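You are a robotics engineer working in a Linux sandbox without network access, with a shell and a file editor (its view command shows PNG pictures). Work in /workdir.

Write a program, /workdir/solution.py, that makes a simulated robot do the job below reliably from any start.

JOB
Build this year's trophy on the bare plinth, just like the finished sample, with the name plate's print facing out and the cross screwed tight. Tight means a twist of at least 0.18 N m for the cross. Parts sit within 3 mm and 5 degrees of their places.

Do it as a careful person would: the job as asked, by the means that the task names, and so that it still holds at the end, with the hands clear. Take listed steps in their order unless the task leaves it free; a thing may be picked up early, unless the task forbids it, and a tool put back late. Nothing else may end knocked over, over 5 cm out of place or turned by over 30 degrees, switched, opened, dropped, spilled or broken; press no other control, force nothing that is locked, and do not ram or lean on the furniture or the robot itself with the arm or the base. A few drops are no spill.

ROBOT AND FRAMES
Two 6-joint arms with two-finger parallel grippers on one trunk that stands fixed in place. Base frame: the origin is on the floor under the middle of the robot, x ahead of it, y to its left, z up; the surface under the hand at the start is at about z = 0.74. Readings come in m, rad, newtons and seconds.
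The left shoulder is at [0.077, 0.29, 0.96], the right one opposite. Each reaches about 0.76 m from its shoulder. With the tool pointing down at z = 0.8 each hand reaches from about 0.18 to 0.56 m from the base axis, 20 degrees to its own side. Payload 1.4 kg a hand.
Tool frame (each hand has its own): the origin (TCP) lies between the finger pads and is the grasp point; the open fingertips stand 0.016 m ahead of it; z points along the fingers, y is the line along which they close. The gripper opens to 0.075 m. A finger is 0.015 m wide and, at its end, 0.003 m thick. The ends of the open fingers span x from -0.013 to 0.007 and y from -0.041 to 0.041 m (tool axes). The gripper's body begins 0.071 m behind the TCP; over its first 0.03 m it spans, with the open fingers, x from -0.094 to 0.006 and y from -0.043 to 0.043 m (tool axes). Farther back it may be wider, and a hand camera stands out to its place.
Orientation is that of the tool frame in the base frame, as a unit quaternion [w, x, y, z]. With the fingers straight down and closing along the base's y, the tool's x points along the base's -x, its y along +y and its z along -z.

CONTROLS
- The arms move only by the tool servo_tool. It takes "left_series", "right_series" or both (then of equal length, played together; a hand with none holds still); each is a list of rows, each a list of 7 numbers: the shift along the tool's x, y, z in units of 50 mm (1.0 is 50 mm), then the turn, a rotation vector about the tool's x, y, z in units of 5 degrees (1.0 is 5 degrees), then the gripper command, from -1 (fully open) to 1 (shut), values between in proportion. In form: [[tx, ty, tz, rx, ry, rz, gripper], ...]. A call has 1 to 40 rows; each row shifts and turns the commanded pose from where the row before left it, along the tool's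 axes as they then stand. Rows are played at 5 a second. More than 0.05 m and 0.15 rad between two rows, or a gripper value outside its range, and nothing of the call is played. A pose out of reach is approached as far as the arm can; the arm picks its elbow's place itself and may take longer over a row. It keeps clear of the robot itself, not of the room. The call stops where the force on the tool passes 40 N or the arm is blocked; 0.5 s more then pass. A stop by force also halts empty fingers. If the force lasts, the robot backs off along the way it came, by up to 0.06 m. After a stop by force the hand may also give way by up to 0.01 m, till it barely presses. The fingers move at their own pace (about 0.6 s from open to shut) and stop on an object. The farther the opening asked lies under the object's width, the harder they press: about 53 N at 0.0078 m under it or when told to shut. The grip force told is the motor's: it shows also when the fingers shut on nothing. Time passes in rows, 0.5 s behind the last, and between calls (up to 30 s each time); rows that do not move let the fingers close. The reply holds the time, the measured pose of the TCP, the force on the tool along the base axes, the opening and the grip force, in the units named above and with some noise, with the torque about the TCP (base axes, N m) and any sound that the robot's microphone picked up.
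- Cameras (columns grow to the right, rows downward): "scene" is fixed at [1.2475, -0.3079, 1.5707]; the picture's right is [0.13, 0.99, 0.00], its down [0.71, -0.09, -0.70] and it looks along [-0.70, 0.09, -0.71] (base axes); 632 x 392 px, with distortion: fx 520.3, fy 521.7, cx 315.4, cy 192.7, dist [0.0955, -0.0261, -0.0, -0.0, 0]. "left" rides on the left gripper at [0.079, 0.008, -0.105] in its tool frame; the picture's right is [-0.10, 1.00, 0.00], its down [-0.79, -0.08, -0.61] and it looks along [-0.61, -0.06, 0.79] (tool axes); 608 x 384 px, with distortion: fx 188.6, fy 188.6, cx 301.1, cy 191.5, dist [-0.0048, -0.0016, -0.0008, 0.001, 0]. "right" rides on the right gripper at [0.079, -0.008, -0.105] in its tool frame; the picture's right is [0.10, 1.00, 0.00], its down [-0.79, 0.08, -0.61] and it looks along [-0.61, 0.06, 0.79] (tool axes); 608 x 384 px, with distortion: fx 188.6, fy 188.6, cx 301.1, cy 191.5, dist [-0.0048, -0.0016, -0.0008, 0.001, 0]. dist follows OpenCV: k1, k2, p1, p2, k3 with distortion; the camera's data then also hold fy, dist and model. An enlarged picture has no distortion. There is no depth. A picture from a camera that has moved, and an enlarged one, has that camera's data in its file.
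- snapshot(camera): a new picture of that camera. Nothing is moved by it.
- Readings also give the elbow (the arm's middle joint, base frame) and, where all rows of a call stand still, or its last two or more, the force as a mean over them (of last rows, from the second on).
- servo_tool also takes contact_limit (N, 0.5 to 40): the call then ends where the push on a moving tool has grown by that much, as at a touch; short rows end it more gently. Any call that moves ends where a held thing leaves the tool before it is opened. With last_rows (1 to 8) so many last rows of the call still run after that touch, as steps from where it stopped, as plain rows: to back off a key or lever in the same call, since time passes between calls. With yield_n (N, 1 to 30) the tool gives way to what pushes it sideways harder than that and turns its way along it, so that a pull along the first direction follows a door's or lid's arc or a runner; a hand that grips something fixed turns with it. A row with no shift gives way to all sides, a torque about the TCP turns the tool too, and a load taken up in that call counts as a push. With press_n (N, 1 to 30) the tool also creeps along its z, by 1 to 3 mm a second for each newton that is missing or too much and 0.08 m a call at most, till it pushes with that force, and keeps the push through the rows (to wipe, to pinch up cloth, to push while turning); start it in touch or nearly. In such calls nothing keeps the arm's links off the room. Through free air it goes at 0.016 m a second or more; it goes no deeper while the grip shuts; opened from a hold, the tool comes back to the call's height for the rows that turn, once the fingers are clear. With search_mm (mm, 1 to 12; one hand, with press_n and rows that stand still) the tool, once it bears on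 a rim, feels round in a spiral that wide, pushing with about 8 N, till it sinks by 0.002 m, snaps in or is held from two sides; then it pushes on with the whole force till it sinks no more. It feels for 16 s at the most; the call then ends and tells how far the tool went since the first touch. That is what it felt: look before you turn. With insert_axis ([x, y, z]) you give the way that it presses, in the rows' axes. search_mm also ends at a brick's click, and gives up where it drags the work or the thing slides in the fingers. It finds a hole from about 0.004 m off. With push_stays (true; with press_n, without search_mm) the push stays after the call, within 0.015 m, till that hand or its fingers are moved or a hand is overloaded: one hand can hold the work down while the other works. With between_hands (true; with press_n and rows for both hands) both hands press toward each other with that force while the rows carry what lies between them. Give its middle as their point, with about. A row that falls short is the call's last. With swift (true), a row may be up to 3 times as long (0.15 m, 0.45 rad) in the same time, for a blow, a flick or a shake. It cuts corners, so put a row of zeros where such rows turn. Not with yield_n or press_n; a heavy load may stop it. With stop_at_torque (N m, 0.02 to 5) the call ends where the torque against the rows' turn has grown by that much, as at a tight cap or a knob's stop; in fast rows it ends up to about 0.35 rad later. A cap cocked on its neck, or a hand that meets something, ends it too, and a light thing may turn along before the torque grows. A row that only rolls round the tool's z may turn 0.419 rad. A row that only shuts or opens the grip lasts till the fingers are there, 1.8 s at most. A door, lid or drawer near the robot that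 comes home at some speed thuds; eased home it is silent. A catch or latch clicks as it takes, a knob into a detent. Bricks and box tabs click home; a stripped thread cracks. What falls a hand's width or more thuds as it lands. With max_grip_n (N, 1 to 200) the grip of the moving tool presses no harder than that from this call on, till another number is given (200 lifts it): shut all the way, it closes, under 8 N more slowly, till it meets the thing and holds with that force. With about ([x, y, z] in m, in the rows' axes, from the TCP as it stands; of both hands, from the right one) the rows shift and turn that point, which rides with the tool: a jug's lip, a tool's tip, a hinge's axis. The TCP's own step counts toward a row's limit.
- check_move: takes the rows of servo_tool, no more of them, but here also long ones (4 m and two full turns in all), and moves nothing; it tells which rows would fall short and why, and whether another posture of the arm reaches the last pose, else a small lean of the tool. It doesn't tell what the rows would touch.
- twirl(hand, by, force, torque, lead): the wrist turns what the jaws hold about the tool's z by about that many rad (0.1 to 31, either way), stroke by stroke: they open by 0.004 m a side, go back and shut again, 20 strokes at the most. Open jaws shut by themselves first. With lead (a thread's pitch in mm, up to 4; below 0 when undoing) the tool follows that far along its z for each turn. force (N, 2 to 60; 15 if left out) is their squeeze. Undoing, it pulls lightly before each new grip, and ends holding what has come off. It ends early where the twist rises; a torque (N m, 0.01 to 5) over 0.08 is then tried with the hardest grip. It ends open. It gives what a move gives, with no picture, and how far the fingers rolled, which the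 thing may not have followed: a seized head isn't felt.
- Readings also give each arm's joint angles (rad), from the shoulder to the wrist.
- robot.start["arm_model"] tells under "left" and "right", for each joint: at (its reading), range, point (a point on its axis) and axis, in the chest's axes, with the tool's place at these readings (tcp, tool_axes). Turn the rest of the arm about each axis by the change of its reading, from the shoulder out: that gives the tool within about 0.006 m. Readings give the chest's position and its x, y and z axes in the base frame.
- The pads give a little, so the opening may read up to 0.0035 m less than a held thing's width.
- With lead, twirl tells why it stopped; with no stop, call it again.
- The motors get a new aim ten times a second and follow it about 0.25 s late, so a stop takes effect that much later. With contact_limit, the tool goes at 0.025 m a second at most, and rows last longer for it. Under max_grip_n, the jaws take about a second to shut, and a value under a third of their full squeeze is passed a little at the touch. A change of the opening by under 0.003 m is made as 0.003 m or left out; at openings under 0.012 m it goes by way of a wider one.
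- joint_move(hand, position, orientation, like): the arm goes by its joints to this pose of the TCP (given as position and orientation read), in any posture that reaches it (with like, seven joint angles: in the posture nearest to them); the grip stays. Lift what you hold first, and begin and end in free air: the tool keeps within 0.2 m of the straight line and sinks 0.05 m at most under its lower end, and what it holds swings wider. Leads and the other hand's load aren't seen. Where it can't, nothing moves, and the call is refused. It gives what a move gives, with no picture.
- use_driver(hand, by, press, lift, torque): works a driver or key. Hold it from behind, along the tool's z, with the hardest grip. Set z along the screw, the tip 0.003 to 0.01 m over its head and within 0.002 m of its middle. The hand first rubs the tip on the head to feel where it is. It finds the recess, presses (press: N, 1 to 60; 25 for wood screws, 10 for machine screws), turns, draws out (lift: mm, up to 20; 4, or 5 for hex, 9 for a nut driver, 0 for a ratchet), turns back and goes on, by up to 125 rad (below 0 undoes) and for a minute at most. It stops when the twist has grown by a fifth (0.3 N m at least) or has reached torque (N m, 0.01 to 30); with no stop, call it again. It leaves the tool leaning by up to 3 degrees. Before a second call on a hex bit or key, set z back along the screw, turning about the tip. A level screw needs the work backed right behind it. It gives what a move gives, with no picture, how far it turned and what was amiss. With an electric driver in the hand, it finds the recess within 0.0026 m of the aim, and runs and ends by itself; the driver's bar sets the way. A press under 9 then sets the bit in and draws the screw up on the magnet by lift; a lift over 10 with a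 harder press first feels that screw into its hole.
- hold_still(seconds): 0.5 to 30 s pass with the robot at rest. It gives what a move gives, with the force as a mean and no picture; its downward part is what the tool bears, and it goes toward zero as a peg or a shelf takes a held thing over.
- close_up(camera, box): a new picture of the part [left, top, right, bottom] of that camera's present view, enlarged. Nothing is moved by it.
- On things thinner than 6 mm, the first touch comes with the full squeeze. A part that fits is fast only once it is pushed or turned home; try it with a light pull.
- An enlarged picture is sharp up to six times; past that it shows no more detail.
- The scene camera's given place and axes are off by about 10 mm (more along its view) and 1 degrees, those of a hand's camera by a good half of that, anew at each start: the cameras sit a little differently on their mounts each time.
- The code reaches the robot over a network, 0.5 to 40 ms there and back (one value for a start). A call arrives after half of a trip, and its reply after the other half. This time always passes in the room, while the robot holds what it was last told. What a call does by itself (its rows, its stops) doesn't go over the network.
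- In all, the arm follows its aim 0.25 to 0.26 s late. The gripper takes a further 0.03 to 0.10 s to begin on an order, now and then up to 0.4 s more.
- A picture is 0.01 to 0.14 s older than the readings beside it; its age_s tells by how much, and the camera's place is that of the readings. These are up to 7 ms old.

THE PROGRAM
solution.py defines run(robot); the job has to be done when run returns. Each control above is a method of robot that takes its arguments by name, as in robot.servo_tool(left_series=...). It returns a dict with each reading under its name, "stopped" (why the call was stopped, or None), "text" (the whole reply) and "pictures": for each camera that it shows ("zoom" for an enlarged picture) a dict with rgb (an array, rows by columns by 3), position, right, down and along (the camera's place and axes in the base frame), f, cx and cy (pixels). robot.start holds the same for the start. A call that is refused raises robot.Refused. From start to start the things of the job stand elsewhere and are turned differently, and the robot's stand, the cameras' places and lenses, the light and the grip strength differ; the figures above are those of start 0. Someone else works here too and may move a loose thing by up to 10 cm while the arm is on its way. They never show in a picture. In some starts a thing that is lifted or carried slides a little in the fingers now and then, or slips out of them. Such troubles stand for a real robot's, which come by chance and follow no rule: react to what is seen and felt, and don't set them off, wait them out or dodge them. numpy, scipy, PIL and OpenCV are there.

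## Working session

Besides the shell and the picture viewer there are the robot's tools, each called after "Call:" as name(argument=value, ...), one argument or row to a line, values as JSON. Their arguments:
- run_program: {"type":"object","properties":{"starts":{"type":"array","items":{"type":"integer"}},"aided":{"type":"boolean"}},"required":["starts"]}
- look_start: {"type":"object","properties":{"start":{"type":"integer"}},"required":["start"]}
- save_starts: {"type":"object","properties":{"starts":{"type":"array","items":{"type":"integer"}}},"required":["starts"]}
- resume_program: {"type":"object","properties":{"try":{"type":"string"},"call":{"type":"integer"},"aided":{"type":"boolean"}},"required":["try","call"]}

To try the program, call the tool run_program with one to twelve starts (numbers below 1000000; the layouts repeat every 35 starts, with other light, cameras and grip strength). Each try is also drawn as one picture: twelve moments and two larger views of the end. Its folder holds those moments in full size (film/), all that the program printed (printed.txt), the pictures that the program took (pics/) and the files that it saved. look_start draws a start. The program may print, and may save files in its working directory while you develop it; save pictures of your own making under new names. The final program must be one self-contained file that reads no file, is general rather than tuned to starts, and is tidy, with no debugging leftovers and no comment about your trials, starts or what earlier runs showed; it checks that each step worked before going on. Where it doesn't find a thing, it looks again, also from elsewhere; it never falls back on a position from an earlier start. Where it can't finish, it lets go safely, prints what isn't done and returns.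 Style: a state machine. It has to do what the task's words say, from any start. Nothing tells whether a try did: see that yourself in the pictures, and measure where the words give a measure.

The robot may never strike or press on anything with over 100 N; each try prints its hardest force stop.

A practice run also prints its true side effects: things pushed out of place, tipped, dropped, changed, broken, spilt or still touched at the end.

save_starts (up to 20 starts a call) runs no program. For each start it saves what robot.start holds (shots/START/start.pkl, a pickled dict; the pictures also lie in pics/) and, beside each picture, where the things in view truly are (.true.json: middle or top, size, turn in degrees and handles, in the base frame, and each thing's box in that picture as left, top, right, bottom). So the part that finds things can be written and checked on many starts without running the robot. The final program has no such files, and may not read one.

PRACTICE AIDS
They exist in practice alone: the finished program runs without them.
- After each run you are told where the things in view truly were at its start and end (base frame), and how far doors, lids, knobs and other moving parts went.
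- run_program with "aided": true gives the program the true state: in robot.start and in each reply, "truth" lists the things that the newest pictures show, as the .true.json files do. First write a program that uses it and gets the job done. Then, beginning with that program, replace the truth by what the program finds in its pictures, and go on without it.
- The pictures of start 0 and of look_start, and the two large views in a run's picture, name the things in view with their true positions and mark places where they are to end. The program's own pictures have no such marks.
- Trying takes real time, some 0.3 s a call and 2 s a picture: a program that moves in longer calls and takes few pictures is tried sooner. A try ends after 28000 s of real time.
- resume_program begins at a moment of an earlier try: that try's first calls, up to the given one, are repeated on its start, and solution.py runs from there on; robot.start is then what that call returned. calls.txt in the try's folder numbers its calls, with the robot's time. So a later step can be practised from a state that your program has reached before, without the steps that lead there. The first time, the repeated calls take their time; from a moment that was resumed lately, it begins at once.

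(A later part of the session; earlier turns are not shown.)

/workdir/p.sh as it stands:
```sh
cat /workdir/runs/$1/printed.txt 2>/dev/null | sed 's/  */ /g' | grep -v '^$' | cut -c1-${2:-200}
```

```bash
cd /workdir && sh p.sh 038_start31 170 | head -330
```

```text
0[-1] == CALIBRATE None
7[0] fingers 0.95 0.30 [ 4.56 1.28 -8.85 1.59 1.93 5.36]
10[1] fingers 0.97 0.30 [-3.11 -4.34 -1.88 6.89 -3.01 -8.64]
14[3] first [ 0.38 -0.04 0.76] 0.97 [False, False, False]
17[4] left 1.00 [ 6.7 1.25 3.58 2.92 -14.75 4.35]
20[5] left 0.94 [ -1.97 -1.57 -0.64 -14.21 13.43 -0.21]
23[6] left 1.00 [ 0.82 1.83 -0.61 2.96 3.15 2.38]
26[7] left 0.99 [ -2.21 -2.2 1.67 -11.01 6.57 -1.11]
29[8] left 1.00 [ 0.31 -0.98 -1.41 0.16 -2.31 -0.65]
32[9] left 1.00 [ 1.67 -0.09 -0.73 -3.04 -2.8 0.09]
37[10] right 0.96 [ -8.66 11.82 18.3 13.67 -41.37 6.9 ]
40[11] right 0.99 [ 0.68 4.85 6.79 15.66 -15.91 -2.2 ]
43[12] right 0.99 [ 2.1 -1.89 -0.42 -5.11 -6.41 -6.58]
46[13] right 0.78 [-1.11 3.6 3.39 0.82 6.2 -7.12]
49[14] right 0.99 [ 0.75 -1.26 -0.1 -4.58 -1.88 -5.57]
52[15] right 0.99 [-1.13 -1.3 0.84 -4.26 1.32 -0.76]
55[16] right 0.96 [ 0.96 0.68 1.85 5.85 2.75 -0.49]
58[17] right 0.97 [-0.97 1.71 1.19 1.68 2.36 2.52]
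58[17] cal [ 34.25 7.37 -14.06 -51.78 23.25 10.49 1.1 3.65 11.13 -0.02 -0.02 0.2 -0.45 8.9 0.38 -38.72 6.11 0.61 28.09 -2.71 10.68 0.54 2.95 7.47 -0.05 -0.01 0.07 -0.84
 -10.53 -2.93 0.98 -17.52 427.71 -72.42 768.34 -34.34] [1.46 1.66 2.09 2.74 1.39 2.02 2.81] [2. 2.31 2.01 2.46 1.6 2.06 2.96]
58[17] == SURVEY None
64[19] identify [('large ring', 0.92), ('medium ring', 0.18)]
65[20] identify [('neck', 0.96), ('small ring', 0.26)]
66[21] identify [('round foot', 0.99), ('crown', 0.25)]
66[21] survey right [ 0.14 -0.29 1.07] 105.00 3 
72[23] identify [('cone', 0.99), ('collar', 0.36)]
73[24] identify [('small ring', 0.92), ('neck', 0.43)]
74[25] identify [('collar', 0.99), ('crown', 0.8)]
74[25] survey left [0.19 0.33 1.13] 93.10 6 [[0.18421175472378962, 0.01256210150602649]]
78[27] identify [('round foot', 0.23)]
78[27] clutter [0.67 0.21 0.82 0.06 0.04 1.55 0. ]
79[28] identify [('cross', 0.95), ('small ring', 0.39)]
79[28] survey left [0.31 0.23 1.13] 60.28 7 [[0.6649530600632425, 0.2164296473038699]]
83[30] first [0.72 0.03 0.76] 1.00 [True, True, True]
84[31] identify [('medium ring', 0.97), ('neck', 0.35)]
85[32] identify [('round foot', 0.16)]
85[32] clutter [0.67 0.2 0.85 0.06 0.03 1.53 0. ]
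85[32] survey left [0.39 0.29 1.12] 52.90 8 [[0.6615273502849678, 0.20984745344496492]]
91[34] identify [('name plate', 0.94), ('large ring', 0.2)]
91[34] print -0.48 1110.15 False 0.18
92[35] identify [('stem', 0.98), ('collar', 0.23)]
92[35] survey right [ 0.31 -0.41 1.1 ] 50.20 10 
95[36] survey right [ 0.43 -0.33 1.1 ] 33.05 10 
101[38] identify [('collar', 0.1), ('stem', 0.09)]
101[38] survey left [0.13 0.26 1.08] 29.23 10 [[0.2005642836342526, 0.1606064758466233], [0.18849058135328395, -0.08841500142466596]]
107[40] identify [('round foot', 0.04)]
108[41] identify [('round foot', 0.05)]
109[42] clutter [0.22 0.02 0.81 0.02 0.03 0.38 0. ]
109[42] survey right [ 0.18 -0.33 1.11] 42.93 10 [[0.17105788436892866, -0.3428240630423552], [0.18978779373379126, -0.11935252675218405], [0.21601136531548853, 0.0151393
112[43] survey right [ 0.14 -0.26 1.07] 38.43 10 
116[45] survey right [ 0.19 -0.13 1.1 ] 29.13 10 [[0.1917113771856512, 0.023593711444220344]]
121[46] survey left [0.24 0.4 1.14] 13.02 10 
126[47] survey right [ 0.42 -0.39 1.11] 11.25 10 
132[49] identify [('round foot', 0.14)]
132[49] clutter [0.67 0.2 0.87 0.07 0.03 1.54 0. ]
132[49] survey left [0.41 0.35 1.11] 10.58 10 [[0.6602513397160213, 0.21444209898704072]]
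137[50] survey right [ 0.25 -0.2 1.09] 10.12 10 [[0.1846473185975293, 0.05795339922050513]]
137[50] == CHOOSE None
137[50] == PICK name plate
137[50] pick name plate right 39.00 -31.33 1.92 0.07
142[52] measure name plate 0.78 0.99 [-3.2 -1.3 2.6 3.8 -0.6 -2.2]
145[53] measure name plate 0.70 0.96 [ 0.4 -0.4 -0.7 5.4 -7.3 -4.4]
176[53] settle -1
177[53] closed 69.10 70.43
 weigh name plate model 0.56 J3,J4: [-0.53 1.14]
194[53] == ROUTE name plate
195[54] measure name plate 0.98 0.89 [ -1.1 0. 1.1 6.7 -10.9 4.7]
195[54] == INSERT_PLATE name plate
198[55] measure name plate 0.99 0.94 [ 0.7 -0. -0.2 3.8 11.9 9.4]
199[56] slot 0.88 0.99 miss [-1. -0.7 36.1 -2.7 20.5 8.5]
202[57] slot 0.93 0.96 miss [-1.1 -1. 8.6 2.6 4.4 0.5]
205[57] settle 3
206[58] slot 1.00 0.89 miss [-0. -0.1 1.6 3.1 -7.8 4.5]
209[59] slot 0.99 0.85 miss [ 0.4 1.2 -0.8 6.4 -8.8 3.4]
Trouble in INSERT_PLATE: the name plate did not go into its slot
209[59] == RECOVER name plate
213[59] == ROUTE name plate
214[60] measure name plate 0.98 0.94 [ 0.8 0. 0.2 -2. -46.5 -1.5]
214[60] == INSERT_PLATE name plate
219[61] measure name plate 0.97 0.97 [-0. 0. 0. 0.6 0.6 0.9]
220[62] slot 0.98 0.99 miss [ 1.6 3.3 39. 2.3 -2.8 6.8]
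223[63] slot 1.00 0.97 miss [-0. -0.7 9.4 -4.2 1.3 -6.1]
234[63] settle 11
235[64] slot 0.99 0.89 miss [ -0.8 0.1 2.3 -14.1 24.1 -10.6]
239[64] settle 4
240[65] slot 0.89 0.90 miss [ -2.2 0.9 3.2 -20.9 38. -33.5]
254[65] settle 14
255[66] slot 0.99 0.92 miss [ 1. -0.2 1.2 -13.1 3.9 -18.8]
268[66] settle 13
269[67] slot 0.77 0.91 miss [ -0.6 -0.2 3.1 -21.7 20. -3. ]
272[68] slot 0.99 0.92 miss [ 3. 2.5 -0.2 -9. 3.4 -1.1]
Trouble in INSERT_PLATE: the name plate did not go into its slot
272[68] == RECOVER name plate
276[68] == ROUTE name plate
277[69] measure name plate 0.99 0.93 [ 1.7 -0.1 -0.1 15.3 -44.5 63.7]
277[69] == INSERT_PLATE name plate
282[70] measure name plate 0.98 0.97 [-0. -0. -0. 1.1 -1.5 1.8]
283[71] slot 0.99 0.99 miss [ 4.8 4. 40.6 9.3 -14.9 6.3]
286[72] slot 1.00 0.94 miss [-0.3 0.4 8.5 2.5 -2.8 -2.6]
293[72] settle 7
294[73] slot 1.00 0.88 miss [-0.3 0.8 3.5 -4.1 14.4 -4.5]
297[74] slot 0.99 0.86 miss [ 0.2 0.7 -4.1 -6.6 16.5 -2.2]
 truth [([0.368, -0.059, 0.778], -90.0, 0), ([0.42, -0.06, 0.84], -90.0, 0)]
303[74] == VERIFY name plate
304[75] plinth 0.98 [-0.48 -1.37 2.67 2.89 -2.55 -5.04]
305[76] measure name plate 0.59 0.82 [ 0. 0.6 -0.1 -1. -1.1 -2.8]
305[76] print -0.74 3270.67 True 0.19
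305[76] == CHOOSE name plate
305[76] == PICK round foot
305[76] pick round foot right 45.00 -0.25 1.35 0.07
310[78] measure round foot 1.00 0.90 [-3.2 -1. 4. 1.6 -4.8 1.2]
313[79] measure round foot 0.88 0.86 [1.1 0.1 0.8 1.7 2. 0. ]
333[79] settle 20
334[79] closed 56.40 58.01
 weigh round foot model 0.86 J3,J4: [-1.29 0.44]
351[79] == ROUTE round foot
352[80] measure round foot 0.96 0.92 [ -0.2 0.1 0.1 4.8 -11.2 20. ]
352[80] == THREAD round foot
355[81] measure round foot 0.94 0.99 [ 0.1 -0. -0. -1.1 0.3 11.7]
355[81] watch 321 3.10 [ 0.18 -0.3 -0.12] 31.75
358[82] plinth 0.98 [-0.78 -0.55 -0.55 0.24 -0.6 1.16]
362[84] sight [6.4 2.2] 20.24 tilt [-0.7 -0.3] 0.81 0.89 [ 0. -0. -0. -1. -1. 2.] 0.94 0.97 [ 2. -1. -1. -10. -0. -0.] 
369[84] settle 7
371[86] sight [-0.9 0.6] 6.11 tilt [ 0.1 -0.2] 0.80 0.96 [ 0. 0. -0. 0. -0. 0.] 0.94 1.00 [ 2. 3. -0. -2. 7. -0.] 
378[86] settle 7
380[88] sight [0.5 0.1] 6.06 tilt [-0.2 0.1] 0.73 0.95 [-0. -0. -0. 0. 1. 1.] 0.92 0.99 [ 2. 3. -0. -3. 6. 2.] 
384[90] sight [ 0.1 -0.3] -7.58 tilt [1.4 0.8] 0.92 0.96 [-0. 0. 0. 1. 1. -1.] 0.98 0.99 [ 2. 3. -1. 1. 7. -0.] 
384[90] lower to -115.58 of -167.58
389[90] == VERIFY round foot
390[91] plinth 0.99 [-0.97 -0.56 -1.31 -0.87 -0.39 0.1 ]
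391[92] measure round foot 0.94 0.81 [-2. 2.1 2.2 -4.5 -0.2 -6.6]
391[92] == CHOOSE round foot
391[92] == PICK large ring
391[92] pick large ring right 42.00 61.19 1.71 0.06
398[94] measure large ring 0.98 0.90 [-0.5 -1.6 3.5 -0.4 -8.1 -0.5]
401[95] measure large ring 0.99 0.76 [ 0.3 -0.2 0.5 -2.1 -9.4 -1.6]
404[95] settle 3
405[95] closed 44.80 45.99
 weigh large ring model 1.28 J3,J4: [1.21 0.98]
422[95] == ROUTE large ring
423[96] measure large ring 0.85 0.75 [ 0.3 0.3 0.2 -4. -5.2 -1.4]
423[96] == THREAD large ring
426[97] measure large ring 0.99 0.75 [ 0. 0.1 -0.1 3.1 -3.6 -14.7]
426[97] watch 317 3.02 [ 0.13 -0.27 -0.09] 31.75
429[98] plinth 1.00 [-0.92 -1.59 0.15 -1.46 1.53 -0.02]
433[100] sight [3.3 2.3] 15.99 tilt [-0.1 -0.1] 0.97 0.92 [-0. -0. -0. -1. 2. -1.] 0.99 0.95 [-0. 2. -0. -4. -1. 1.] 
439[100] settle 6
441[102] sight [-0.6 -0.1] 4.73 tilt [-0.2 0.1] 0.93 0.98 [-0. -0. 0. 0. -0. -1.] 0.90 0.99 [-1. 2. -1. -7. 0. -0.] 
444[102] settle 3
446[104] sight [0.3 0.3] 5.21 tilt [-0.3 0.1] 0.95 0.97 [ 0. 0. -0. -0. 0. 1.] 0.90 0.99 [-1. 2. -0. -6. 1. 0.] 
450[106] sight [-0.2 -0.1] -9.61 tilt [1.3 1.1] 0.94 0.98 [ 0. 0. -0. 1. -1. -5.] 0.98 0.98 [-0. 2. -1. -8. 1. -1.] 
450[106] lower to -107.61 of -153.61
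455[106] == VERIFY large ring
456[107] plinth 0.99 [-1.21 -1.55 -0.66 -1.87 1.96 -1.13]
457[108] measure large ring 0.92 0.89 [ -0.7 0.5 0.9 -9.1 3.2 -23.7]
457[108] == CHOOSE large ring
457[108] == PICK cone
457[108] pick cone left 45.00 -90.63 1.76 0.04
464[110] measure cone 0.99 0.87 [ 0.8 -1.8 1.7 -3.2 -3.2 0. ]
467[111] measure cone 0.99 0.88 [ 1.7 -0.7 -0.2 -7.4 -8.7 -0. ]
471[111] settle 4
472[111] closed 27.80 40.03
 weigh cone model 0.58 J3,J4: [0.16 0.08]
489[111] == ROUTE cone
490[112] measure cone 1.00 0.94 [ 0. -1. -0.1 -12.1 -9.9 -10.7]
490[112] == THREAD cone
493[113] measure cone 0.93 0.83 [ -0. -0.1 -0. -1.8 0.5 -17. ]
493[113] watch 232 2.81 [ 0.21 0.21 -0.06] -45.36
496[114] plinth 0.99 [-0.99 -0.58 -0.31 -4.31 -1.49 -3.62]
500[116] sight [ 2.5 -3.5] 21.31 tilt [-0.2 0.3] 0.95 0.95 [-0. 0. -0. 0. 3. -1.] 0.97 0.92 [-2. -2. 2. -3. -7. -3.] 
506[116] settle 6
508[118] sight [-0.3 -0. ] 4.23 tilt [-0.4 0. ] 0.92 1.00 [ 0. 0. 0. 2. -3. -2.] 0.99 0.96 [-3. -1. 2. -5. -4. -5.] 
512[120] sight [-0.6 0.2] -6.23 tilt [ 0.1 -0.8] 0.96 1.00 [ 0. 0. 0. 0. -1. -3.] 0.95 0.93 [-3. -1. 1. -5. -2. -6.] 
512[120] lower to -128.23 of -144.23
517[120] == VERIFY cone
518[121] plinth 0.99 [-2.33 -1.09 -1.8 -5.66 1.04 -3.21]
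519[122] measure cone 0.91 1.00 [-1.1 -1. 1.4 4.2 -3.2 -1.7]
519[122] == CHOOSE cone
519[122] == PICK medium ring
519[122] pick medium ring left 45.00 -30.04 2.00 0.05
527[125] measure medium ring 0.97 0.88 [-1.3 -0.6 -3.2 -3.6 -1.4 0. ]
530[126] measure medium ring 0.96 0.78 [ 0.4 1.5 -0.2 -0.4 -1.2 0.4]
547[126] settle 17
548[126] closed 33.10 34.01
 weigh medium ring model 0.70 J3,J4: [0.11 0.57]
565[126] == ROUTE medium ring
566[127] measure medium ring 0.97 0.77 [-0.3 0.3 -0.5 1.9 1.9 1.4]
566[127] == THREAD medium ring
569[128] measure medium ring 0.96 0.74 [-0.2 0.1 0.1 1.7 -0.7 6.7]
569[128] watch 273 2.74 [ 0.19 0.2 -0.12] -45.36
572[129] plinth 0.98 [ 0.35 -0.76 0.09 -4.46 -1.66 -2.8 ]
576[131] sight [ 0.9 -3.1] 21.44 tilt [ 0.2 -0.5] 0.94 0.92 [-0. 0. 0. 1. -1. -0.] 0.99 0.94 [ 0. -4. 2. 1. 1. 1.] 
580[131] settle 4
582[133] sight [-0.1 -0.1] 4.31 tilt [-0.7 0.2] 0.97 0.96 [ 0. -0. -0. -1. 1. -1.] 0.98 0.96 [ 1. -3. 2. 1. -10. 1.] 
586[135] sight [-0.4 0.3] -8.98 tilt [ 0.3 -0.8] 0.92 1.00 [ 0. -0. -0. -2. -1. -0.] 0.98 0.98 [ 0. -4. 2. 0. -8. 2.] 
586[135] lower to -112.98 of -118.98
591[135] == VERIFY medium ring
592[136] plinth 0.99 [-0.86 -1.11 -1.39 -5.52 0.19 -2.47]
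593[137] measure medium ring 0.88 0.91 [ -0.9 0.3 0.7 3.8 -2.4 -14. ]
593[137] == CHOOSE medium ring
593[137] == PICK stem
593[137] pick stem right 45.00 14.89 1.53 0.04
599[138] gone stem
600[139] identify [('stem', 0.98), ('crown', 0.17)]
600[139] == CHOOSE stem
600[139] == PICK stem
600[139] pick stem right 45.00 19.06 1.73 0.04
605[141] measure stem 0.99 0.91 [-7.2 -4.6 4.2 2.3 -1. 0.2]
608[142] measure stem 0.94 0.89 [ 0. -0.1 -0.5 1.4 -1.3 0.6]
639[142] settle -1
640[142] closed 19.70 25.99
 weigh stem model 0.31 J3,J4: [-0.43 0.24]
657[142] == ROUTE stem
658[143] measure stem 0.99 0.92 [-0.1 -0.2 0.2 -0.2 -3.4 -1.2]
658[143] == THREAD stem
661[144] measure stem 0.93 0.95 [ 0. 0. -0. 1.7 2.3 5.3]
661[144] watch 251 2.90 [ 0.12 -0.25 -0.07] 31.75
664[145] plinth 1.00 [-0.73 -0.1 -1.32 0.08 -0.29 0.44]
668[147] sight [4.8 1.8] 19.42 tilt [-0.5 -0.3] 0.91 0.85 [-0. -0. -0. 1. 4. -0.] 0.95 0.96 [ 2. 3. -1. -2. -7. 0.] 
674[147] settle 6
676[149] sight [-0.2 0.8] 2.99 tilt [ 0.1 -0.6] 0.94 0.98 [-0. 0. 0. 1. 1. -1.] 0.88 0.94 [ 3. -1. -3. 5. -4. -1.] 
679[149] settle 3
681[151] sight [0.5 0. ] 3.74 tilt [-0.5 -0.3] 0.94 0.96 [ 0. -0. -0. -1. 1. -1.] 0.87 0.90 [ 3. -0. -4. 7. -6. -2.] 
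685[153] sight [ 0.1 -0.2] -7.92 tilt [0.8 0.7] 0.97 0.99 [-0. -0. 0. -1. -3. -2.] 0.87 0.99 [ 2. -1. -4. 3. -4. -3.] 
685[153] lower to -107.92 of -107.92
690[153] == VERIFY stem
691[154] plinth 1.00 [-2.34 0.75 -3.54 1.28 1.79 -0.48]
692[155] measure stem 0.89 0.92 [-0.1 2. 1.7 -5.2 -0.7 -9.5]
692[155] == CHOOSE stem
692[155] == PICK small ring
692[155] pick small ring left 45.00 -58.58 1.45 0.04
699[157] measure small ring 0.99 0.86 [ 0.6 0.1 1.4 -3.7 -3. 0. ]
702[158] measure small ring 1.00 0.79 [ 2.5 -0.6 0.1 -6.7 -12.8 1.6]
719[158] settle 17
720[158] closed 22.00 24.01
 weigh small ring model 0.34 J3,J4: [-0.57 0.29]
737[158] == ROUTE small ring
738[159] measure small ring 0.98 0.78 [-0. 0.4 -0.5 -0.6 -7.9 5.1]
738[159] == THREAD small ring
741[160] measure small ring 0.98 0.78 [-0.1 0.1 -0. 0.4 -0.1 1.2]
741[160] watch 206 2.82 [ 0.23 0.23 -0.11] -45.36
744[161] plinth 0.99 [-0.22 -0.79 -0.96 -3.65 1.56 -5.59]
748[163] sight [ 1.3 -2.2] 19.45 tilt [ 0.4 -0.3] 0.95 0.95 [-0. -0. -0. -0. 1. -1.] 0.98 0.96 [ 1. -3. 1. 5. 3. -0.] 
764[163] settle 16
766[165] sight [ 0.1 -0.3] 3.95 tilt [-1. 0.6] 0.95 0.95 [ 0. -0. 0. -1. -2. 1.] 0.98 0.92 [ 3. -1. -0. -11. -4. 0.] 
770[167] sight [-0.4 0.3] -8.83 tilt [ 0.4 -0.7] 0.98 1.00 [-0. 0. 0. 0. 1. -0.] 0.97 0.93 [ 1. -3. -0. 4. -11. -1.] 
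770[167] lower to -74.83 of -74.83
775[167] == VERIFY small ring
776[168] plinth 1.00 [-2.03 -1.31 -2.18 -3.23 6.9 -4.22]
777[169] measure small ring 0.91 0.79 [ 0.1 0.1 0.4 5.3 -6.1 5.6]
777[169] == CHOOSE small ring
777[169] == PICK collar
777[169] pick collar left 45.00 -30.43 1.31 0.05
784[171] measure collar 0.92 0.79 [-1.7 1.1 1.3 -3.9 -4.9 -0.1]
787[172] measure collar 0.59 0.58 [ 0.7 -0.5 -0.2 -0.5 -5.5 -0.5]
818[172] settle -1
819[172] closed 33.50 35.96
 weigh collar model 0.30 J3,J4: [-1.64 0.34]
836[172] == ROUTE collar
837[173] measure collar 0.71 0.96 [-0.6 0.5 -0.2 29.1 41.5 1.3]
837[173] == THREAD collar
840[174] measure collar 0.57 0.96 [-1.4 1.1 0.2 -5.3 -0.1 0.6]
840[174] watch 207 2.85 [ 0.18 0.21 -0.06] -45.36
843[175] plinth 1.00 [-0.27 -1.15 -0.65 -6.79 -2.25 -5.07]
847[177] 0.73 0.95 [ -0. -0. -0. -4. -16. -0.] 0.48 0.91 [ 2. -1. 2. -19. -9. 0.] 
Trouble in THREAD: the collar or the rod was not found in the right picture
847[177] == RECOVER collar
851[177] == ROUTE collar
852[178] measure collar 0.60 0.89 [ 0.2 -0. -0. -1.6 0.8 0.5]
852[178] == THREAD collar
857[179] measure collar 0.72 0.96 [ 0.9 -0.5 0. 12.4 17.9 0.7]
857[179] watch 174 2.67 [ 0.16 0.25 -0.12] -33.91
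860[180] plinth 1.00 [ 1.09 -0.39 -0.28 -5.76 -6.73 -3.83]
864[182] sight [ 1.7 -4.1] 19.16 tilt [-1.6 0.9] 0.78 0.94 [ -0. 0. -0. -6. -21. -0.] 0.75 0.94 [ 1. -5. 4. -18. -11. -2.] 
870[182] settle 6
872[184] sight [-1.3 -1.3] 3.18 tilt [-0.2 -0.1] 0.72 0.98 [ 0. -0. -0. -4. -0. -0.] 0.78 0.95 [ -0. -5. 2. -16. -6. -2.] 
884[184] settle 12
886[186] sight [0.9 0.4] 5.60 tilt [-2.4 0.4] 0.72 0.93 [ 0. -0. -0. 2. -10. -1.] 0.77 0.93 [ 0. -5. 2. -26. -26. -2.] 
898[186] settle 12
900[188] sight [ 0.3 -0.5] 4.56 tilt [-1.7 1.2] 0.70 0.93 [-0. 0. 0. -6. 4. -1.] 0.78 0.91 [ 0. -5. 1. -20. -30. -4.] 
900[188] settle 0
902[190] sight [ 0.1 -0.4] 5.00 tilt [-0.3 0.1] 0.70 0.92 [ 0. -0. -0. -0. -1. -1.] 0.77 0.93 [ 0. -4. 2. -9. -0. -1.] 
906[192] sight [-0.1 -0. ] -7.74 tilt [ 0.5 -1. ] 0.63 0.98 [ 0. 0. 0. 8. 9. -1.] 0.85 0.89 [ -1. -5. 2. -17. -11. -3.] 
906[192] lower to -63.74 of -63.74
911[192] == VERIFY collar
912[193] plinth 0.99 [-0.59 -1. -2.14 -7.04 -3.05 -3.46]
913[194] measure collar 0.91 0.99 [ -0.4 -1.6 1.9 5.9 -2.8 -15.2]
913[194] == CHOOSE collar
913[194] == PICK neck
913[194] pick neck right 45.00 74.81 1.52 0.03
920[196] measure neck 0.98 0.94 [-0.8 -3.1 3.1 0.2 -1.6 -0.4]
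923[197] measure neck 0.98 0.85 [ 0.5 0.5 1. -1.1 -7.4 -0.5]
926[197] settle 3
927[197] closed 15.50 17.00
 weigh neck model 0.27 J3,J4: [-0.74 0.46]
944[197] == ROUTE neck
945[198] measure neck 1.00 0.82 [ 0.1 -0.1 0.5 -2.1 -7.1 -1.4]
945[198] == THREAD neck
948[199] measure neck 1.00 0.83 [ 0. 0.2 -0.1 -0.2 -0.4 -7.8]
948[199] watch 277 2.96 [ 0.14 -0.28 -0.1 ] 31.75
951[200] plinth 1.00 [-0.19 -0.04 -0.46 0.46 -1.8 1.78]
955[202] sight [2.8 0.8] 14.92 tilt [ 0.4 -0.2] 0.87 0.83 [ 0. 0. -0. -3. 3. -1.] 1.00 0.93 [-1. 3. -1. 3. -2. -0.] 
959[202] settle 4
961[204] sight [-0.9 0.5] 3.84 tilt [ 0.5 -0.7] 0.91 0.87 [-0. -0. 0. 2. -0. -2.] 0.96 0.92 [ 1. 2. -2. -2. 3. 0.] 
964[204] settle 3
966[206] sight [0.4 0.1] 4.29 tilt [-0.2 -0.2] 0.91 0.90 [-0. -0. -0. -1. 1. -2.] 1.00 0.97 [ 2. 2. -2. 1. -1. 1.] 
970[208] sight [-0. -0.1] -9.68 tilt [1.3 0.7] 0.96 0.93 [-0. -0. 0. 2. -0. 0.] 0.91 0.96 [ 2. 2. -3. 3. 0. 1.] 
970[208] lower to -51.68 of -51.68
975[208] == VERIFY neck
976[209] plinth 1.00 [-0.99 0.31 -1.83 1.28 0.13 1.16]
977[210] measure neck 0.79 0.77 [-0.3 0.6 0.4 -2.3 0. -2.2]
977[210] == CHOOSE neck
985[212] clutter [0.21 0.01 0.79 0.03 0.02 1.25 0. ]
985[212] survey right [ 0.24 -0.18 1.11] 1156.00 2 [[0.21258015464811353, 0.00850982401969036]]
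989[214] survey right [ 0.26 -0.19 1.06] 572.85 2 [[0.18270986359572466, 0.007464154691327496]]
993[216] survey right [ 0.32 -0.25 1.13] 285.18 2 [[0.1985731089844664, 0.049135851143968345]]
996[217] survey right [ 0.21 -0.09 1.07] 147.48 2 
999[218] survey right [ 0.2 -0.25 1.1 ] 91.52 2 
1004[219] survey left [0.16 0.3 1.1 ] 65.80 2 
1007[220] survey left [0.26 0.08 1.12] 57.17 2 
1010[221] survey left [0.27 0.28 1.11] 41.85 2 
1015[222] survey right [ 0.42 -0.33 1.11] 34.20 2 
1019[224] survey right [ 0.18 -0.38 1.1 ] 29.77 2 [[0.16182895076842757, -0.44046352027138636], [0.3742821995322255, -0.6922163492387943], [0.18728137176976603, -0.167315
1023[226] survey right [ 0.16 -0.44 1.08] 44.32 2 [[0.17896878434595503, -0.20729287714755373]]
1029[228] identify [('crown', 0.13)]
1029[228] clutter [ 0.21 -0. 0.78 0.02 0.02 1.38 0. ]
1029[228] survey left [0.23 0.07 1.09] 30.05 2 [[0.21260588983375353, -0.0014481693124474143], [0.17080136773846843, -0.18627827187002083]]
1033[230] clutter [0.67 0.2 0.85 0.06 0.04 1.53 0. ]
1033[230] survey left [0.38 0.31 1.11] 29.19 2 [[0.661709567812934, 0.21296301453010769]]
1037[232] clutter [0.67 0.21 0.85 0.06 0.03 1.52 0. ]
```

```bash
cd /workdir && sh p.sh 038_start31 170 | tail -n +331 | grep -v "survey\|clutter"
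```

```text
Trouble in CHOOSE: the crown was not found
1037[232] == RECOVER crown
1042[232] == CHOOSE crown
1059[237] identify [('crown', 0.99)]
1059[237] == PICK crown
1059[237] pick crown left 45.00 -152.63 3.67 0.05
1064[239] measure crown 0.95 0.92 [-0.8 -0.1 -0.3 -2.4 3.3 -0.1]
1067[240] measure crown 0.93 0.92 [ 0.4 -1.1 0.3 -6.8 2.9 -0.8]
1071[240] settle 4
1072[240] closed 33.60 35.05
 weigh crown model 0.55 J3,J4: [-1.27 0.32]
1089[240] == ROUTE crown
1090[241] measure crown 0.85 0.90 [ -1. -0.7 0.1 -12.8 10.1 -0.1]
1090[241] == THREAD crown
1093[242] measure crown 0.91 0.95 [-0.1 -0. -0. 2.6 1.3 1.9]
1093[242] watch 182 2.74 [ 0.16 0.26 -0.11] -33.91
1096[243] plinth 0.99 [ 0.38 -0.27 -0.34 -5.25 -4.35 -2.87]
1100[245] sight [ 1.9 -3. ] 21.07 tilt [-0.5 0.1] 0.93 0.81 [-0. 0. -0. 1. 1. 2.] 0.91 0.89 [ -3. 3. 4. -14. -2. 0.] 
1106[245] settle 6
1108[247] sight [-0.5 0.3] 2.38 tilt [-0.2 -0.3] 0.89 0.88 [ 0. 0. 0. 1. -1. 1.] 0.95 0.92 [-3. 3. 3. -9. -4. -2.] 
1120[247] settle 12
1122[249] sight [ 0. -0.2] 4.19 tilt [-0.3 0.2] 0.90 0.87 [-0. 0. -0. -0. -1. 2.] 0.96 0.86 [-3. 3. 3. -8. -2. -2.] 
1126[251] sight [-0.3 -0.1] -9.25 tilt [ 0. -1.7] 0.92 0.82 [ 0. -0. 0. -3. -2. -0.] 0.96 0.88 [ -3. 3. 2. -11. -5. -4.] 
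1126[251] lower to -35.25 of -35.25
1131[251] == VERIFY crown
1132[252] plinth 1.00 [-0.81 -0.26 -1.54 -5.5 -1.72 -2.11]
1133[253] measure crown 0.90 0.99 [-0.9 -2.4 1.6 9.5 -5.5 21.7]
1133[253] == CHOOSE crown
1133[253] == PICK cross
1133[253] pick cross left 18.00 -55.86 23.75 0.05
1141[256] measure cross 0.92 0.96 [-2. -2.1 -2. -5.2 -0.8 0.7]
1144[257] measure cross 0.92 0.97 [ 2.5 -0.9 -2.2 -7.6 0.8 -2.9]
1154[257] settle 10
1155[257] closed 29.20 29.73
 weigh cross model 0.67 J3,J4: [-2. 1.21]
1172[257] == ROUTE cross
1173[258] measure cross 0.97 0.96 [ 0.1 -0.8 1. -16.3 -1.4 -18.8]
1173[258] == SET_DOWN cross
1173[258] relay [0.44 0.21 0.75] 16.62 -15.85
1176[259] measure cross 0.98 0.96 [-0. -0.1 0.1 1.6 -0.8 0.7]
1183[261] identify [('cross', 0.96)]
1183[261] == CHOOSE cross
1183[261] == PICK cross
1183[261] pick cross left -6.00 -16.01 1.21 0.05
1188[263] measure cross 0.98 0.95 [-0.1 -2. 0.6 -0.8 2.9 -2.1]
1191[264] measure cross 0.96 0.95 [ 0.3 1.1 -0.3 -4.7 -1.6 1.8]
1202[264] settle 11
1203[264] closed 29.20 29.73
 weigh cross model 0.67 J3,J4: [-3.88 0.2 ]
1220[264] == ROUTE cross
1221[265] measure cross 0.99 0.94 [ 0. -0.8 -0.4 -12.4 1. 8.1]
1221[265] == START_CROSS cross
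1224[266] measure cross 0.99 0.84 [-0. -0.2 0.1 1.3 4.5 3.7]
1224[266] watch 144 2.55 [ 0.08 0.26 -0.11] -15.36
1227[267] plinth 1.00 [ 1.02 -1.7 0.1 -8.01 -8.44 -4.31]
1231[269] sight [ 0.1 -1.6] 15.69 tilt [ 0.1 -0.7] 1.00 0.86 [-0. -1. 0. -2. -5. -5.] 0.96 1.00 [ 0. 1. 1. -6. 1. -2.] 
1235[269] settle 4
1237[271] sight [0.1 0.2] 4.20 tilt [-0.4 0.3] 0.94 0.84 [ 0. -0. 0. -2. -5. -6.] 0.90 0.77 [-1. 1. 1. -6. 3. -0.] 
1241[273] sight [-0.1 0.3] -1.35 tilt [-0.1 -0. ] 0.89 0.83 [ 0. -1. 0. -1. 4. -2.] 0.91 0.76 [ 1. 2. -0. -6. -13. -3.] 
1243[273] first yaw 74.85 -1.97
 truth [([0.428, -0.06, 0.958], 77.0, 0), ([0.42, -0.06, 0.84], -90.0, 0)]
 truth [([0.428, -0.06, 0.958], 6.0, 0), ([0.42, -0.06, 0.84], -90.0, 0)]
1251[273] == VERIFY cross
1252[274] plinth 0.99 [-0.95 1.17 1.55 4.96 4.82 0.23]
1253[275] measure cross 0.90 0.94 [-1. 0.1 5.8 -3.3 -0.6 5.5]
1253[275] == CHOOSE cross
1253[275] == TIGHTEN cross
1257[276] measure cross 0.95 0.90 [-0.7 2.5 0.2 0.2 2.5 8.6]
1261[277] plinth 0.95 [-1.73 -0.84 3.2 -1.73 -9.6 -6.59]
1266[277] pressed [-2.96 -0.25 -4.06] [-0.7 -1. 18.4]
1271[278] measure cross 0.97 0.92 [ 0.1 -0.3 0.5 -2.8 4.5 20.2]
1278[278] stroke 5 -84.04 -95.16 8.90 [0.1 0. ] 165.63
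1283[279] measure cross 0.96 0.90 [ 0.1 0.6 0.2 1.5 -1.5 3.4]
1299[279] stroke 10 -5.04 -95.19 8.90 [0.05 0.1 0.06 0.06 0.07 0. 0. 0. 0. 0. ] 165.87
1304[280] measure cross 0.91 0.92 [-0.3 -0.4 0.7 3.9 1.7 28.1]
1321[280] stroke 11 -3.76 -95.02 8.90 [0.07 0.08 0.06 0.1 0.09 0. 0. 0. 0. 0. ] 165.71
1326[281] measure cross 0.96 0.90 [ 0.1 -0.5 -0.1 -1.2 2.4 0.3]
1346[281] stroke 14 -4.85 -95.08 8.90 [0.1 0.03 0.08 0.08 0.06 0. 0. 0. 0. 0. ] 165.31
1351[282] measure cross 0.93 0.92 [ 0.2 0.4 0.3 -3.8 -1.6 19.3]
1370[282] stroke 13 -4.30 -94.98 8.90 [0.09 0.08 0.09 0.05 0.1 0. 0. 0. 0. 0. ] 165.08
1375[283] measure cross 0.93 0.90 [-0.2 -0.3 -0. 0.8 -1. 5.8]
1388[283] stroke 7 -4.26 -95.11 8.90 [0.11 0.05 0.08 0.04 0.09 0. 0. 0. 0. 0. ] 164.77
 truth [([0.428, -0.06, 0.956], -93.0, 0), ([0.42, -0.06, 0.84], -90.0, 0)]
1394[284] measure cross 0.97 0.92 [-0.5 -0.7 -0.3 3.3 2. 26.1]
1403[284] stroke 3 -4.19 -95.28 8.90 [0.11 0.11 0.09 0.1 0.07 0. 0. 0. 0. 0. ] 164.33
1408[285] measure cross 0.98 0.90 [ 0.3 -0.1 0.5 -1.1 1.9 -0.9]
1429[285] stroke 15 -4.63 -95.31 8.90 [0.08 0.07 0.08 0.09 0.07 0. 0. 0. 0. 0. ] 164.29
1434[286] measure cross 0.96 0.92 [ 0.4 0.3 -0.2 -1.5 -1.1 32.4]
1443[286] stroke 3 -4.38 -94.86 8.90 [0.07 0.11 0.12 0.08 0.08 0. 0. 0. 0. 0. ] 163.75
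1448[287] measure cross 0.93 0.90 [-0.5 0.6 0.1 1.8 -1.6 -6.1]
1460[287] stroke 6 -4.47 -95.09 8.90 [0.08 0.06 0.13 0.07 0.09 0. 0. 0. 0. 0. ] 163.33
1465[288] measure cross 0.95 0.92 [-0.7 0. 0.1 4. 2.9 27. ]
1474[288] stroke 3 -4.00 -95.11 8.90 [0.1 0.03 0.06 0.09 0.1 0. 0. 0. 0. 0. ] 163.08
1479[289] measure cross 0.98 0.90 [ 0.9 -0.2 0.4 -1.9 1. -0.1]
1492[289] stroke 7 -4.46 -95.10 8.90 [0.06 0.1 0.08 0.08 0.04 0. 0. 0. 0. 0. ] 162.89
 truth [([0.428, -0.06, 0.954], 87.0, 0), ([0.42, -0.06, 0.84], -90.0, 0)]
1498[290] measure cross 0.96 0.92 [ 0.5 0.3 -0.1 -3.6 -2.1 21.9]
1509[290] stroke 5 -4.26 -95.24 8.90 [0.09 0.08 0.1 0.11 0.1 0. 0. 0. 0. 0. ] 162.60
1514[291] measure cross 0.97 0.90 [-0.6 0.2 0.3 2.9 -0.9 1.4]
1535[291] stroke 15 -4.96 -95.12 8.90 [0.06 0.07 0.11 0.06 0.1 0. 0. 0. 0. 0. ] 161.99
1540[292] measure cross 0.93 0.92 [-0.1 -0.5 0.2 2.1 1.5 20.9]
1558[292] stroke 12 -4.18 -95.40 8.90 [ 0.09 0.13 0.07 0.07 0.08 0. 0. -0.1 0. 0. ] 161.87
1563[293] measure cross 0.98 0.89 [ 0.2 0.2 0.7 -0.3 1.7 5. ]
1588[293] stroke 19 -4.85 -95.39 8.90 [0.08 0.07 0.11 0.09 0.06 0. 0. 0. 0. 0. ] 161.70
1593[294] measure cross 0.95 0.92 [ 0.3 0.4 0.2 -2.8 -2. 22.9]
1617[294] stroke 18 -4.61 -95.11 8.90 [0.08 0.11 0.14 0.21 0.19 0. 0. 0. 0. 0. ] 161.41
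1622[295] measure cross 0.98 0.89 [-0.3 -0.5 0.1 1.3 -2. 6.7]
1639[295] stroke 11 -4.38 -94.10 8.90 [0.27 0.33 0.36 0.35 0.44 0. 0. 0. 0.1 0.1 ] 160.84
 truth [([0.428, -0.06, 0.952], -90.0, 0), ([0.42, -0.06, 0.84], -90.0, 0)]
1645[296] measure cross 0.97 0.91 [ 0.2 0.2 0.3 3.1 0.3 55.7]
1654[296] stroke 7 -1.36 -18.32 8.90 [0.66 0.3 ] 160.72
 truth [([0.428, -0.06, 0.952], -103.0, 0), ([0.42, -0.06, 0.84], -90.0, 0)]
1661[296] == INSPECT cross
1663[296] watch 360 2.47 [ 0.22 -0.08 -0.1 ] 65.11
1666[297] plinth 0.94 [-0.47 1.4 0.8 -3.96 8.44 -1.43]
1667[298] measure name plate 0.54 0.90 [ 1.3 -0.4 -2.1 1.2 -7.8 1.8]
1667[298] print -0.49 1197.70 False 0.22
1668[299] measure round foot 0.71 0.65 [ -0.4 -0.6 -0.4 -0.2 -8.4 -10. ]
1669[300] measure large ring 0.68 0.41 [ 0.5 -1.4 -1.1 -7.1 -12.8 -15.5]
1670[301] measure cone 0.62 0.72 [ 0. -0.6 -0.6 3. -2.3 7.9]
1671[302] measure medium ring 0.69 0.47 [ -0.1 -0.1 -1.5 -2.8 -5.8 -10.8]
1672[303] measure stem 0.67 0.85 [ 0.2 -0.5 -1.1 3.3 -0.1 1.3]
1673[304] measure small ring 0.52 0.24 [ 0.2 -0.5 -1.5 0.7 -2.4 -2.5]
1674[305] measure collar 0.77 0.76 [ -0.5 -0.7 -0.7 -1.5 -12.2 29.1]
1675[306] measure neck 0.46 0.50 [-0.4 -0.7 -2.1 -0.1 -1.6 0.4]
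1676[307] measure crown 0.72 0.85 [-1.1 -0.7 -1.3 0.3 -8.3 -3.5]
1677[308] measure cross 0.97 0.91 [ 0.9 -1.2 -0.7 1. 0.2 57.1]
1679[308] watch 447 2.32 [ 0.18 0.1 -0.09] 110.95
1682[309] plinth 1.00 [ 0.35 -1.3 1.24 0.92 0.72 -9.01]
1683[310] measure name plate 0.95 0.97 [ 1. 1.3 -0.6 5.5 -26.1 4.5]
1683[310] print -0.36 931.69 False 0.19
1684[311] measure small ring 0.48 0.21 [-0. 0.1 -0.2 -2. -1.1 -4.2]
1685[312] measure neck 0.42 0.48 [-0.3 0.6 -1. 1.1 0.2 -2.9]
1685[312] == FINISH cross
Not done: the small ring is not in its place; the neck is not in its place
real time 3908
```

```bash
cd /workdir && cat dev/b_shapes.py dev/d_body.py
```

```text
# ---------------------------------------------------------------- the things, in mm

class Shape:
    """A thing's convex pieces in its own frame, with z along its upright axis and the origin at its foot."""

    def __init__(self, pieces, material, details=()):
        self.pieces, self.material, self.details = pieces, material, list(details)
        self.points = np.vstack(pieces)
        low, high = self.points.min(0), self.points.max(0)
        self.corners = block(*np.c_[low, high] / MM)
        self.middle, self.radius, self.height = (low + high) / 2, high[0], high[2]
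        self.weight = sum(ConvexHull(piece).volume for piece in pieces) * (2600 if material == "white" else 8000) * 9.8


class TurnedPart(Shape):
    """A part with a hole for the rod. It is pinched from a height upward, where its side is straight."""

    def __init__(self, material, pinch, profile):
        super().__init__(lathe(profile), material, [circle(4.3, profile[-1][1]) * MM])
        self.pinch = pinch * MM
        self.width = 2 * max(radius for radius, height in profile if height >= pinch) * MM


def ring(radius):
    return TurnedPart("brass", 2.5, [(radius - 1.5, 0), (radius, 1), (radius, 9), (radius - 1.5, 10)])


def bevelled(xs, ys, zs, by=0.45):
    inner = [(low + by, high - by) for low, high in (xs, ys, zs)]
    return np.vstack([block(xs, inner[1], inner[2]), block(inner[0], ys, inner[2]), block(inner[0], inner[1], zs)])


STACK = {
    "round foot": TurnedPart("white", 2.5, [(27.5, 0), (29, 1), (29, 9), (25.5, 9), (25.5, 13), (24, 14)]),
    "large ring": ring(23),
    "cone": TurnedPart("white", 18, [(20, 0), (20, 3), (18.3, 7), (16.55, 11), (15.4, 15), (14.5, 19), (14.5, 26)]),
    "medium ring": ring(17),
    "stem": TurnedPart("white", 23, [(13, 0), (12.55, 3), (11.4, 9), (10.5, 15), (9.85, 21), (9.5, 27), (9.55, 34)]),
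    "small ring": ring(12),
    "collar": TurnedPart("white", 3, [(15, 0), (18, 2), (18, 10), (10, 13)]),
    "neck": TurnedPart("brass", 5, [(8.5, 0), (8.5, 15)]),
    "crown": TurnedPart("white", 13, [(11.55, 0), (12.55, 4), (14, 9), (17.5, 16), (17.5, 24), (14.5, 27), (8, 31)]),
}
CROSS = Shape(lathe([(9, 0), (9, 10), (6.8, 11.5)]) + [bevelled((-4.85, 4.85), (-4.9, 4.9), (9, 39.85)),
                                                        bevelled((-14.85, 14.85), (-4.85, 4.85), (21.1, 30.85))], "brass")
PLATE = Shape([bevelled((-1.5, 1.5), (-35, 35), (0, 34), 0.2)], "brass")        # its print faces along -x
PLATE_TOP = bevelled((-1.5, 1.5), (-35, 35), (9, 34), 0.2)                      # what a slot leaves in view
SHAPES = {"name plate": PLATE, **STACK, "cross": CROSS}                         # in the order of the work
HOLDER = block((-18, 18), (-45, 45), (-3, 9))
AT_REST = {**SHAPES, "name plate": Shape([HOLDER, PLATE_TOP], "yellow", [PLATE_TOP]), "holder": Shape([HOLDER], "yellow")}

# The plinth's frame: origin on its top face at the rod, x away from the slot.
PLINTH_HEIGHT, ROD_LENGTH, ROD_RADIUS, SLOT_X = 30 * MM, 169 * MM, 3.77 * MM, -60.17 * MM
PLINTH_BLOCK = [block((-73, 57), (-60, 60), (-29, 0))]
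PLINTH_FACE = [np.vstack([block((-72.4, 56.4), (-59.4, 59.4), (0,)), block((-73, 57), (-60, 60), (-0.43,))])]
SLOT_RIM = [block((-64.77, -55.56), (-38.17, 38.17), (0, 0.01))]
SLOT = [block((-62.29, -58.05), (-35.9, 35.9), (0, 0.01))]
ROD = lathe([(3.77, 0), (3.77, 163)])
ROD_TIP = lathe([(3.86, 163), (3.86, 166.5), (3.1, 168.9)])
PLINTH_POINTS = block((-73, -8, 57), (-60, 0, 60), (0,))
STACK_HEIGHTS = dict(zip(STACK, np.cumsum([0.0] + [part.height for part in STACK.values()])))
SLOT_DEPTH = 9 * MM
CROSS_SEAT = 162 * MM       # height of the screwed-on cross above the plinth
THREAD_PITCH = 1.25 * MM
CROSS_TILT = 98 * DEG       # the cross lies on the rim of its foot and on its top


def goal_on_plinth(name):
    if name == "name plate":
        return pose(None, (SLOT_X, 0, -SLOT_DEPTH))
    return pose(None, (0, 0, CROSS_SEAT if name == "cross" else STACK_HEIGHTS[name]))


def placed(name):
    """A thing's pieces in their place on the plinth."""
    return [apply(goal_on_plinth(name), piece) for piece in SHAPES[name].pieces]


def resting(shape, rotation):
    """The pose in which a turned shape touches a level plane, with its middle over the origin."""
    return pose(rotation, -np.r_[rotation[:2] @ shape.middle, np.min(shape.points @ rotation[2])])


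def rests(name):
    """The poses in which a thing may lie at the origin of a level plane."""
    if name in STACK:
        rotations = [np.eye(3)]
    elif name == "cross":
        rotations = [turn(yaw * UP) @ turn([CROSS_TILT, 0, 0]) for yaw in np.arange(0, 360, 12) * DEG]
    else:
        rotations = [turn(yaw * UP) for yaw in np.arange(-90, 90, 10) * DEG]
    return [resting(AT_REST[name], rotation) for rotation in rotations]


FINGER_SECTIONS = [(16, -4.1, 2.8), (1.8, -16.8, 5.25), (-11.3, -24.6, 7.55), (-35, -38.3, 17.3), (-71, -60, 30)]


def fingers(opening):
    """Convex pieces of both fingers in the tool's frame, from sections of (z, least x, thickness)."""
    half = opening / MM / 2
    return [np.vstack([block((low, 7), (side * half, side * (half + thick)), (z,)) for z, low, thick in pair])
            for pair in zip(FINGER_SECTIONS, FINGER_SECTIONS[1:]) for side in (-1, 1)]


# ---------------------------------------------------------------- the arms' geometry

MOVING = [0, 1, 3, 4, 5, 6]                    # the third of the seven listed joints is rigid
STRAIGHT = np.array([0, 0, np.pi / 2, 0, np.pi / 2, 0])      # upper arm upright, forearm and tool ahead
WIDEST = 75 * MM
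PAD_POINT = np.array([3.5, 0, 12.5]) * MM      # where the pads meet a thing, in the tool's frame
FINGER_CORNERS = block((7, -5), (0,), (16,))   # the first is the lowest point of a finger that leans ahead


def spin(axis, angles):
    """Rotation matrices about one axis, for an array of angles."""
    skew = np.cross(np.eye(3), axis)
    return np.eye(3) + np.sin(angles)[..., None, None] * skew + (1 - np.cos(angles))[..., None, None] * (skew @ skew)


class Linkage:
    """Forward and inverse kinematics of one arm."""

    def __init__(self, model, chest):
        self.stand = np.eye(4)          # how the arm's mount lies off its place
        self.zero = np.array(model["at"])[MOVING]
        self.limits = np.array(model["range"])[MOVING]
        self.points = np.array(model["point"])[MOVING] + chest
        self.axes = np.array([unit(axis) for axis in np.array(model["axis"])[MOVING]])
        self.tool = pose(Rotation.from_matrix(np.array(model["tool_axes"]).T).as_matrix(), model["tcp"] + chest)
        self.tool, self.points, self.axes = self.chain(STRAIGHT)
        self.zero = STRAIGHT
        self.base = self.points[0]
        self.wrist = np.array([self.points[4, 0], self.points[5, 1], self.points[5, 2]])
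        self.wrist_in_tool = apply(inverse(self.tool), self.wrist)

    def chain(self, joints):
        """Tool pose, joint points and joint axes for one posture or an array of them."""
        joints = np.asarray(joints, float)
        rotation = np.broadcast_to(self.stand[:3, :3], joints.shape[:-1] + (3, 3))
        shift = np.broadcast_to(self.stand[:3, 3], joints.shape[:-1] + (3,))
        points, axes = [], []
        for index, (point, axis) in enumerate(zip(self.points, self.axes)):
            points.append(rotation @ point + shift)
            axes.append(rotation @ axis)
            rotation = rotation @ spin(axis, joints[..., index] - self.zero[index])
            shift = points[-1] - rotation @ point
        tool = np.zeros(joints.shape[:-1] + (4, 4))
        tool[..., :3, :] = rotation @ self.tool[:3]
        tool[..., :3, 3] += shift
        tool[..., 3, 3] = 1
        return tool, np.stack(points, -2), np.stack(axes, -2)

    def forward(self, joints):
        return self.chain(joints)[0]

    def jacobian(self, joints, point=None):
        """Shift of a point of the hand (the TCP by default) and turn of the hand, per turn of each joint."""
        tool, points, axes = self.chain(joints)
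        return np.vstack([np.cross(axes, (tool[:3, 3] if point is None else point) - points).T, axes.T])

    def backward(self, tools):
        """The elbow-up posture for one tool pose or an array of them; NaN where the arm is too short."""
        tools = inverse(self.stand) @ tools
        rotation = tools[..., :3, :3]
        wrist = rotation @ self.wrist_in_tool + tools[..., :3, 3] - self.base
        swing = np.arctan2(wrist[..., 1], wrist[..., 0])
        local = spin(UP, -swing) @ rotation
        yaw = np.arcsin(np.clip(local[..., 1, 2], -1, 1))
        pitch = np.arctan2(-local[..., 2, 2], local[..., 0, 2])
        roll = np.arctan2(-local[..., 1, 0], local[..., 1, 1])
        shoulder, upper, fore = (v[0] + 1j * v[2] for v in np.diff(self.points[:4], axis=0))
        target = (np.hypot(wrist[..., 0], wrist[..., 1]) + 1j * wrist[..., 2] - shoulder
                  - (self.wrist[0] - self.points[3, 0]) * np.exp(-1j * pitch))
        cosine = (np.abs(target) ** 2 + abs(upper) ** 2 - abs(fore) ** 2) / (2 * np.abs(target) * abs(upper))
        rise = np.angle(target) + np.arccos(np.where(np.abs(cosine) < 0.995, cosine, np.nan))
        first = np.angle(upper) - rise
        second = np.angle(fore) - np.angle(target - abs(upper) * np.exp(1j * rise))
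        turns = np.stack([swing, first, second - first, pitch - second, yaw, -roll], -1)
        return STRAIGHT + turns * np.sign(self.axes[np.arange(6), [2, 1, 1, 1, 2, 0]])

    def weight_torques(self, joints, load=None):
        """Roughly the torque about each joint of the arm's own weight, or else of a load between the pads."""
        tool, points, axes = self.chain(joints)
        lumps = ((10.3, points[..., 2, :], 2), (13.7, points[..., 3, :], 3), (5.4, tool[..., :3, 3], 4))
        if load is not None:
            lumps = ((load, tool[..., :3, :] @ np.r_[PAD_POINT, 1], 6),)
        return sum(np.sum(axes * np.cross(place[..., None, :] - points, -weight * UP), -1) * (np.arange(6) < borne_by)
                   for weight, place, borne_by in lumps)

    def slack(self, joints):
        """How far a posture keeps from the joints' ends (rad) and from full stretch (dm); negative if out of reach."""
        margins = np.minimum(joints - self.limits[:, 0], self.limits[:, 1] - joints) - [0, 0, 0, 0, 0.3, 0]
        upper, fore = np.diff(self.points[1:4], axis=0)
        bend = angle_between(upper, fore) + joints[..., 2] - STRAIGHT[2]
        stretch = 10 * (np.linalg.norm(upper) + np.linalg.norm(fore)) * (0.995 - np.cos(bend / 2))
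        return np.nan_to_num(np.minimum(margins.min(-1), stretch), nan=-1.0)


def hand_spheres(opening):
    """Spheres (tool x, y, z and radius) that fill the fingers, the gripper's body and its camera."""
    spheres = []
    for side in (-1, 1):
        for x, z in ((5, 14), (-4, 14), (4, 3), (-12, 3), (3, -12), (-22, -10), (0, -28), (-20, -28), (-36, -26),
                     (-3, -48), (-26, -48), (-52, -48), (-2, -64), (-30, -64), (-60, -64), (-86, -64)):
            radius = np.interp(z, (-64, 14), (11, 2))
            spheres.append((x, side * (opening / MM / 2 + np.interp(z, (-64, 14), (20, 2))), z, radius))
    spheres += [(x, y, -79, 16) for x in (-8, -32, -58, -82) for y in (-30, 0, 30)]
    spheres += [(-44, 0, z, 32) for z in (-115, -145, -175)] + [(-82, 0, -103, 16)]
    spheres += [(x, 0, -124, 9) for x in (0, 15, 30, 45, 60)] + [(88, y, -124, 17) for y in (-7, 7)]
    return np.array(spheres) * MM


def arm_spheres(linkage, joints, opening, load=None):
    """Centres (one set for each posture) and radii of spheres that fill the hand, its load and the arm."""
    tool, points, axes = linkage.chain(np.atleast_2d(joints))
    local = hand_spheres(opening) if load is None else np.vstack([hand_spheres(opening), load])
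    centres = [local[:, :3] @ tool[:, :3, :3].swapaxes(1, 2) + tool[:, None, :3, 3]]
    outward = axes[:, 4] * np.sign(linkage.axes[4, 2])
    centres.append(np.stack([points[:, 4] + 0.022 * outward, points[:, 3] + 0.02 * outward], 1))
    for start, end, shares in ((3, 2, (0.2, 0.4, 0.6, 0.8, 1.0)), (2, 1, (0.3, 0.55))):
        centres.append(np.stack([points[:, start] + s * (points[:, end] - points[:, start]) for s in shares], 1))
    return np.concatenate(centres, 1), np.r_[local[:, 3], 0.052, 0.056, np.full(7, 0.05)]


def prism(x, y, top, length=0.0, width=0.0, yaw=0.0, radius=0.0):
    """An upright obstacle: a box, a cylinder or a box with round corners."""
    return np.array([x, y, top, length / 2, width / 2, yaw, radius])


def distances(prisms, centres):
    """Distance of each centre to the nearest prism."""
    x, y, top, half_length, half_width, yaw, radius = np.asarray(prisms).T
    dx, dy = centres[..., 0, None] - x, centres[..., 1, None] - y
    along = np.abs(dx * np.cos(yaw) + dy * np.sin(yaw)) - half_length
    across = np.abs(dy * np.cos(yaw) - dx * np.sin(yaw)) - half_width
    side = np.hypot(np.maximum(along, 0), np.maximum(across, 0)) + np.minimum(np.maximum(along, across), 0) - radius
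    above = centres[..., 2, None] - top
    return (np.hypot(np.maximum(side, 0), np.maximum(above, 0)) + np.minimum(np.maximum(side, above), 0)).min(-1)
```

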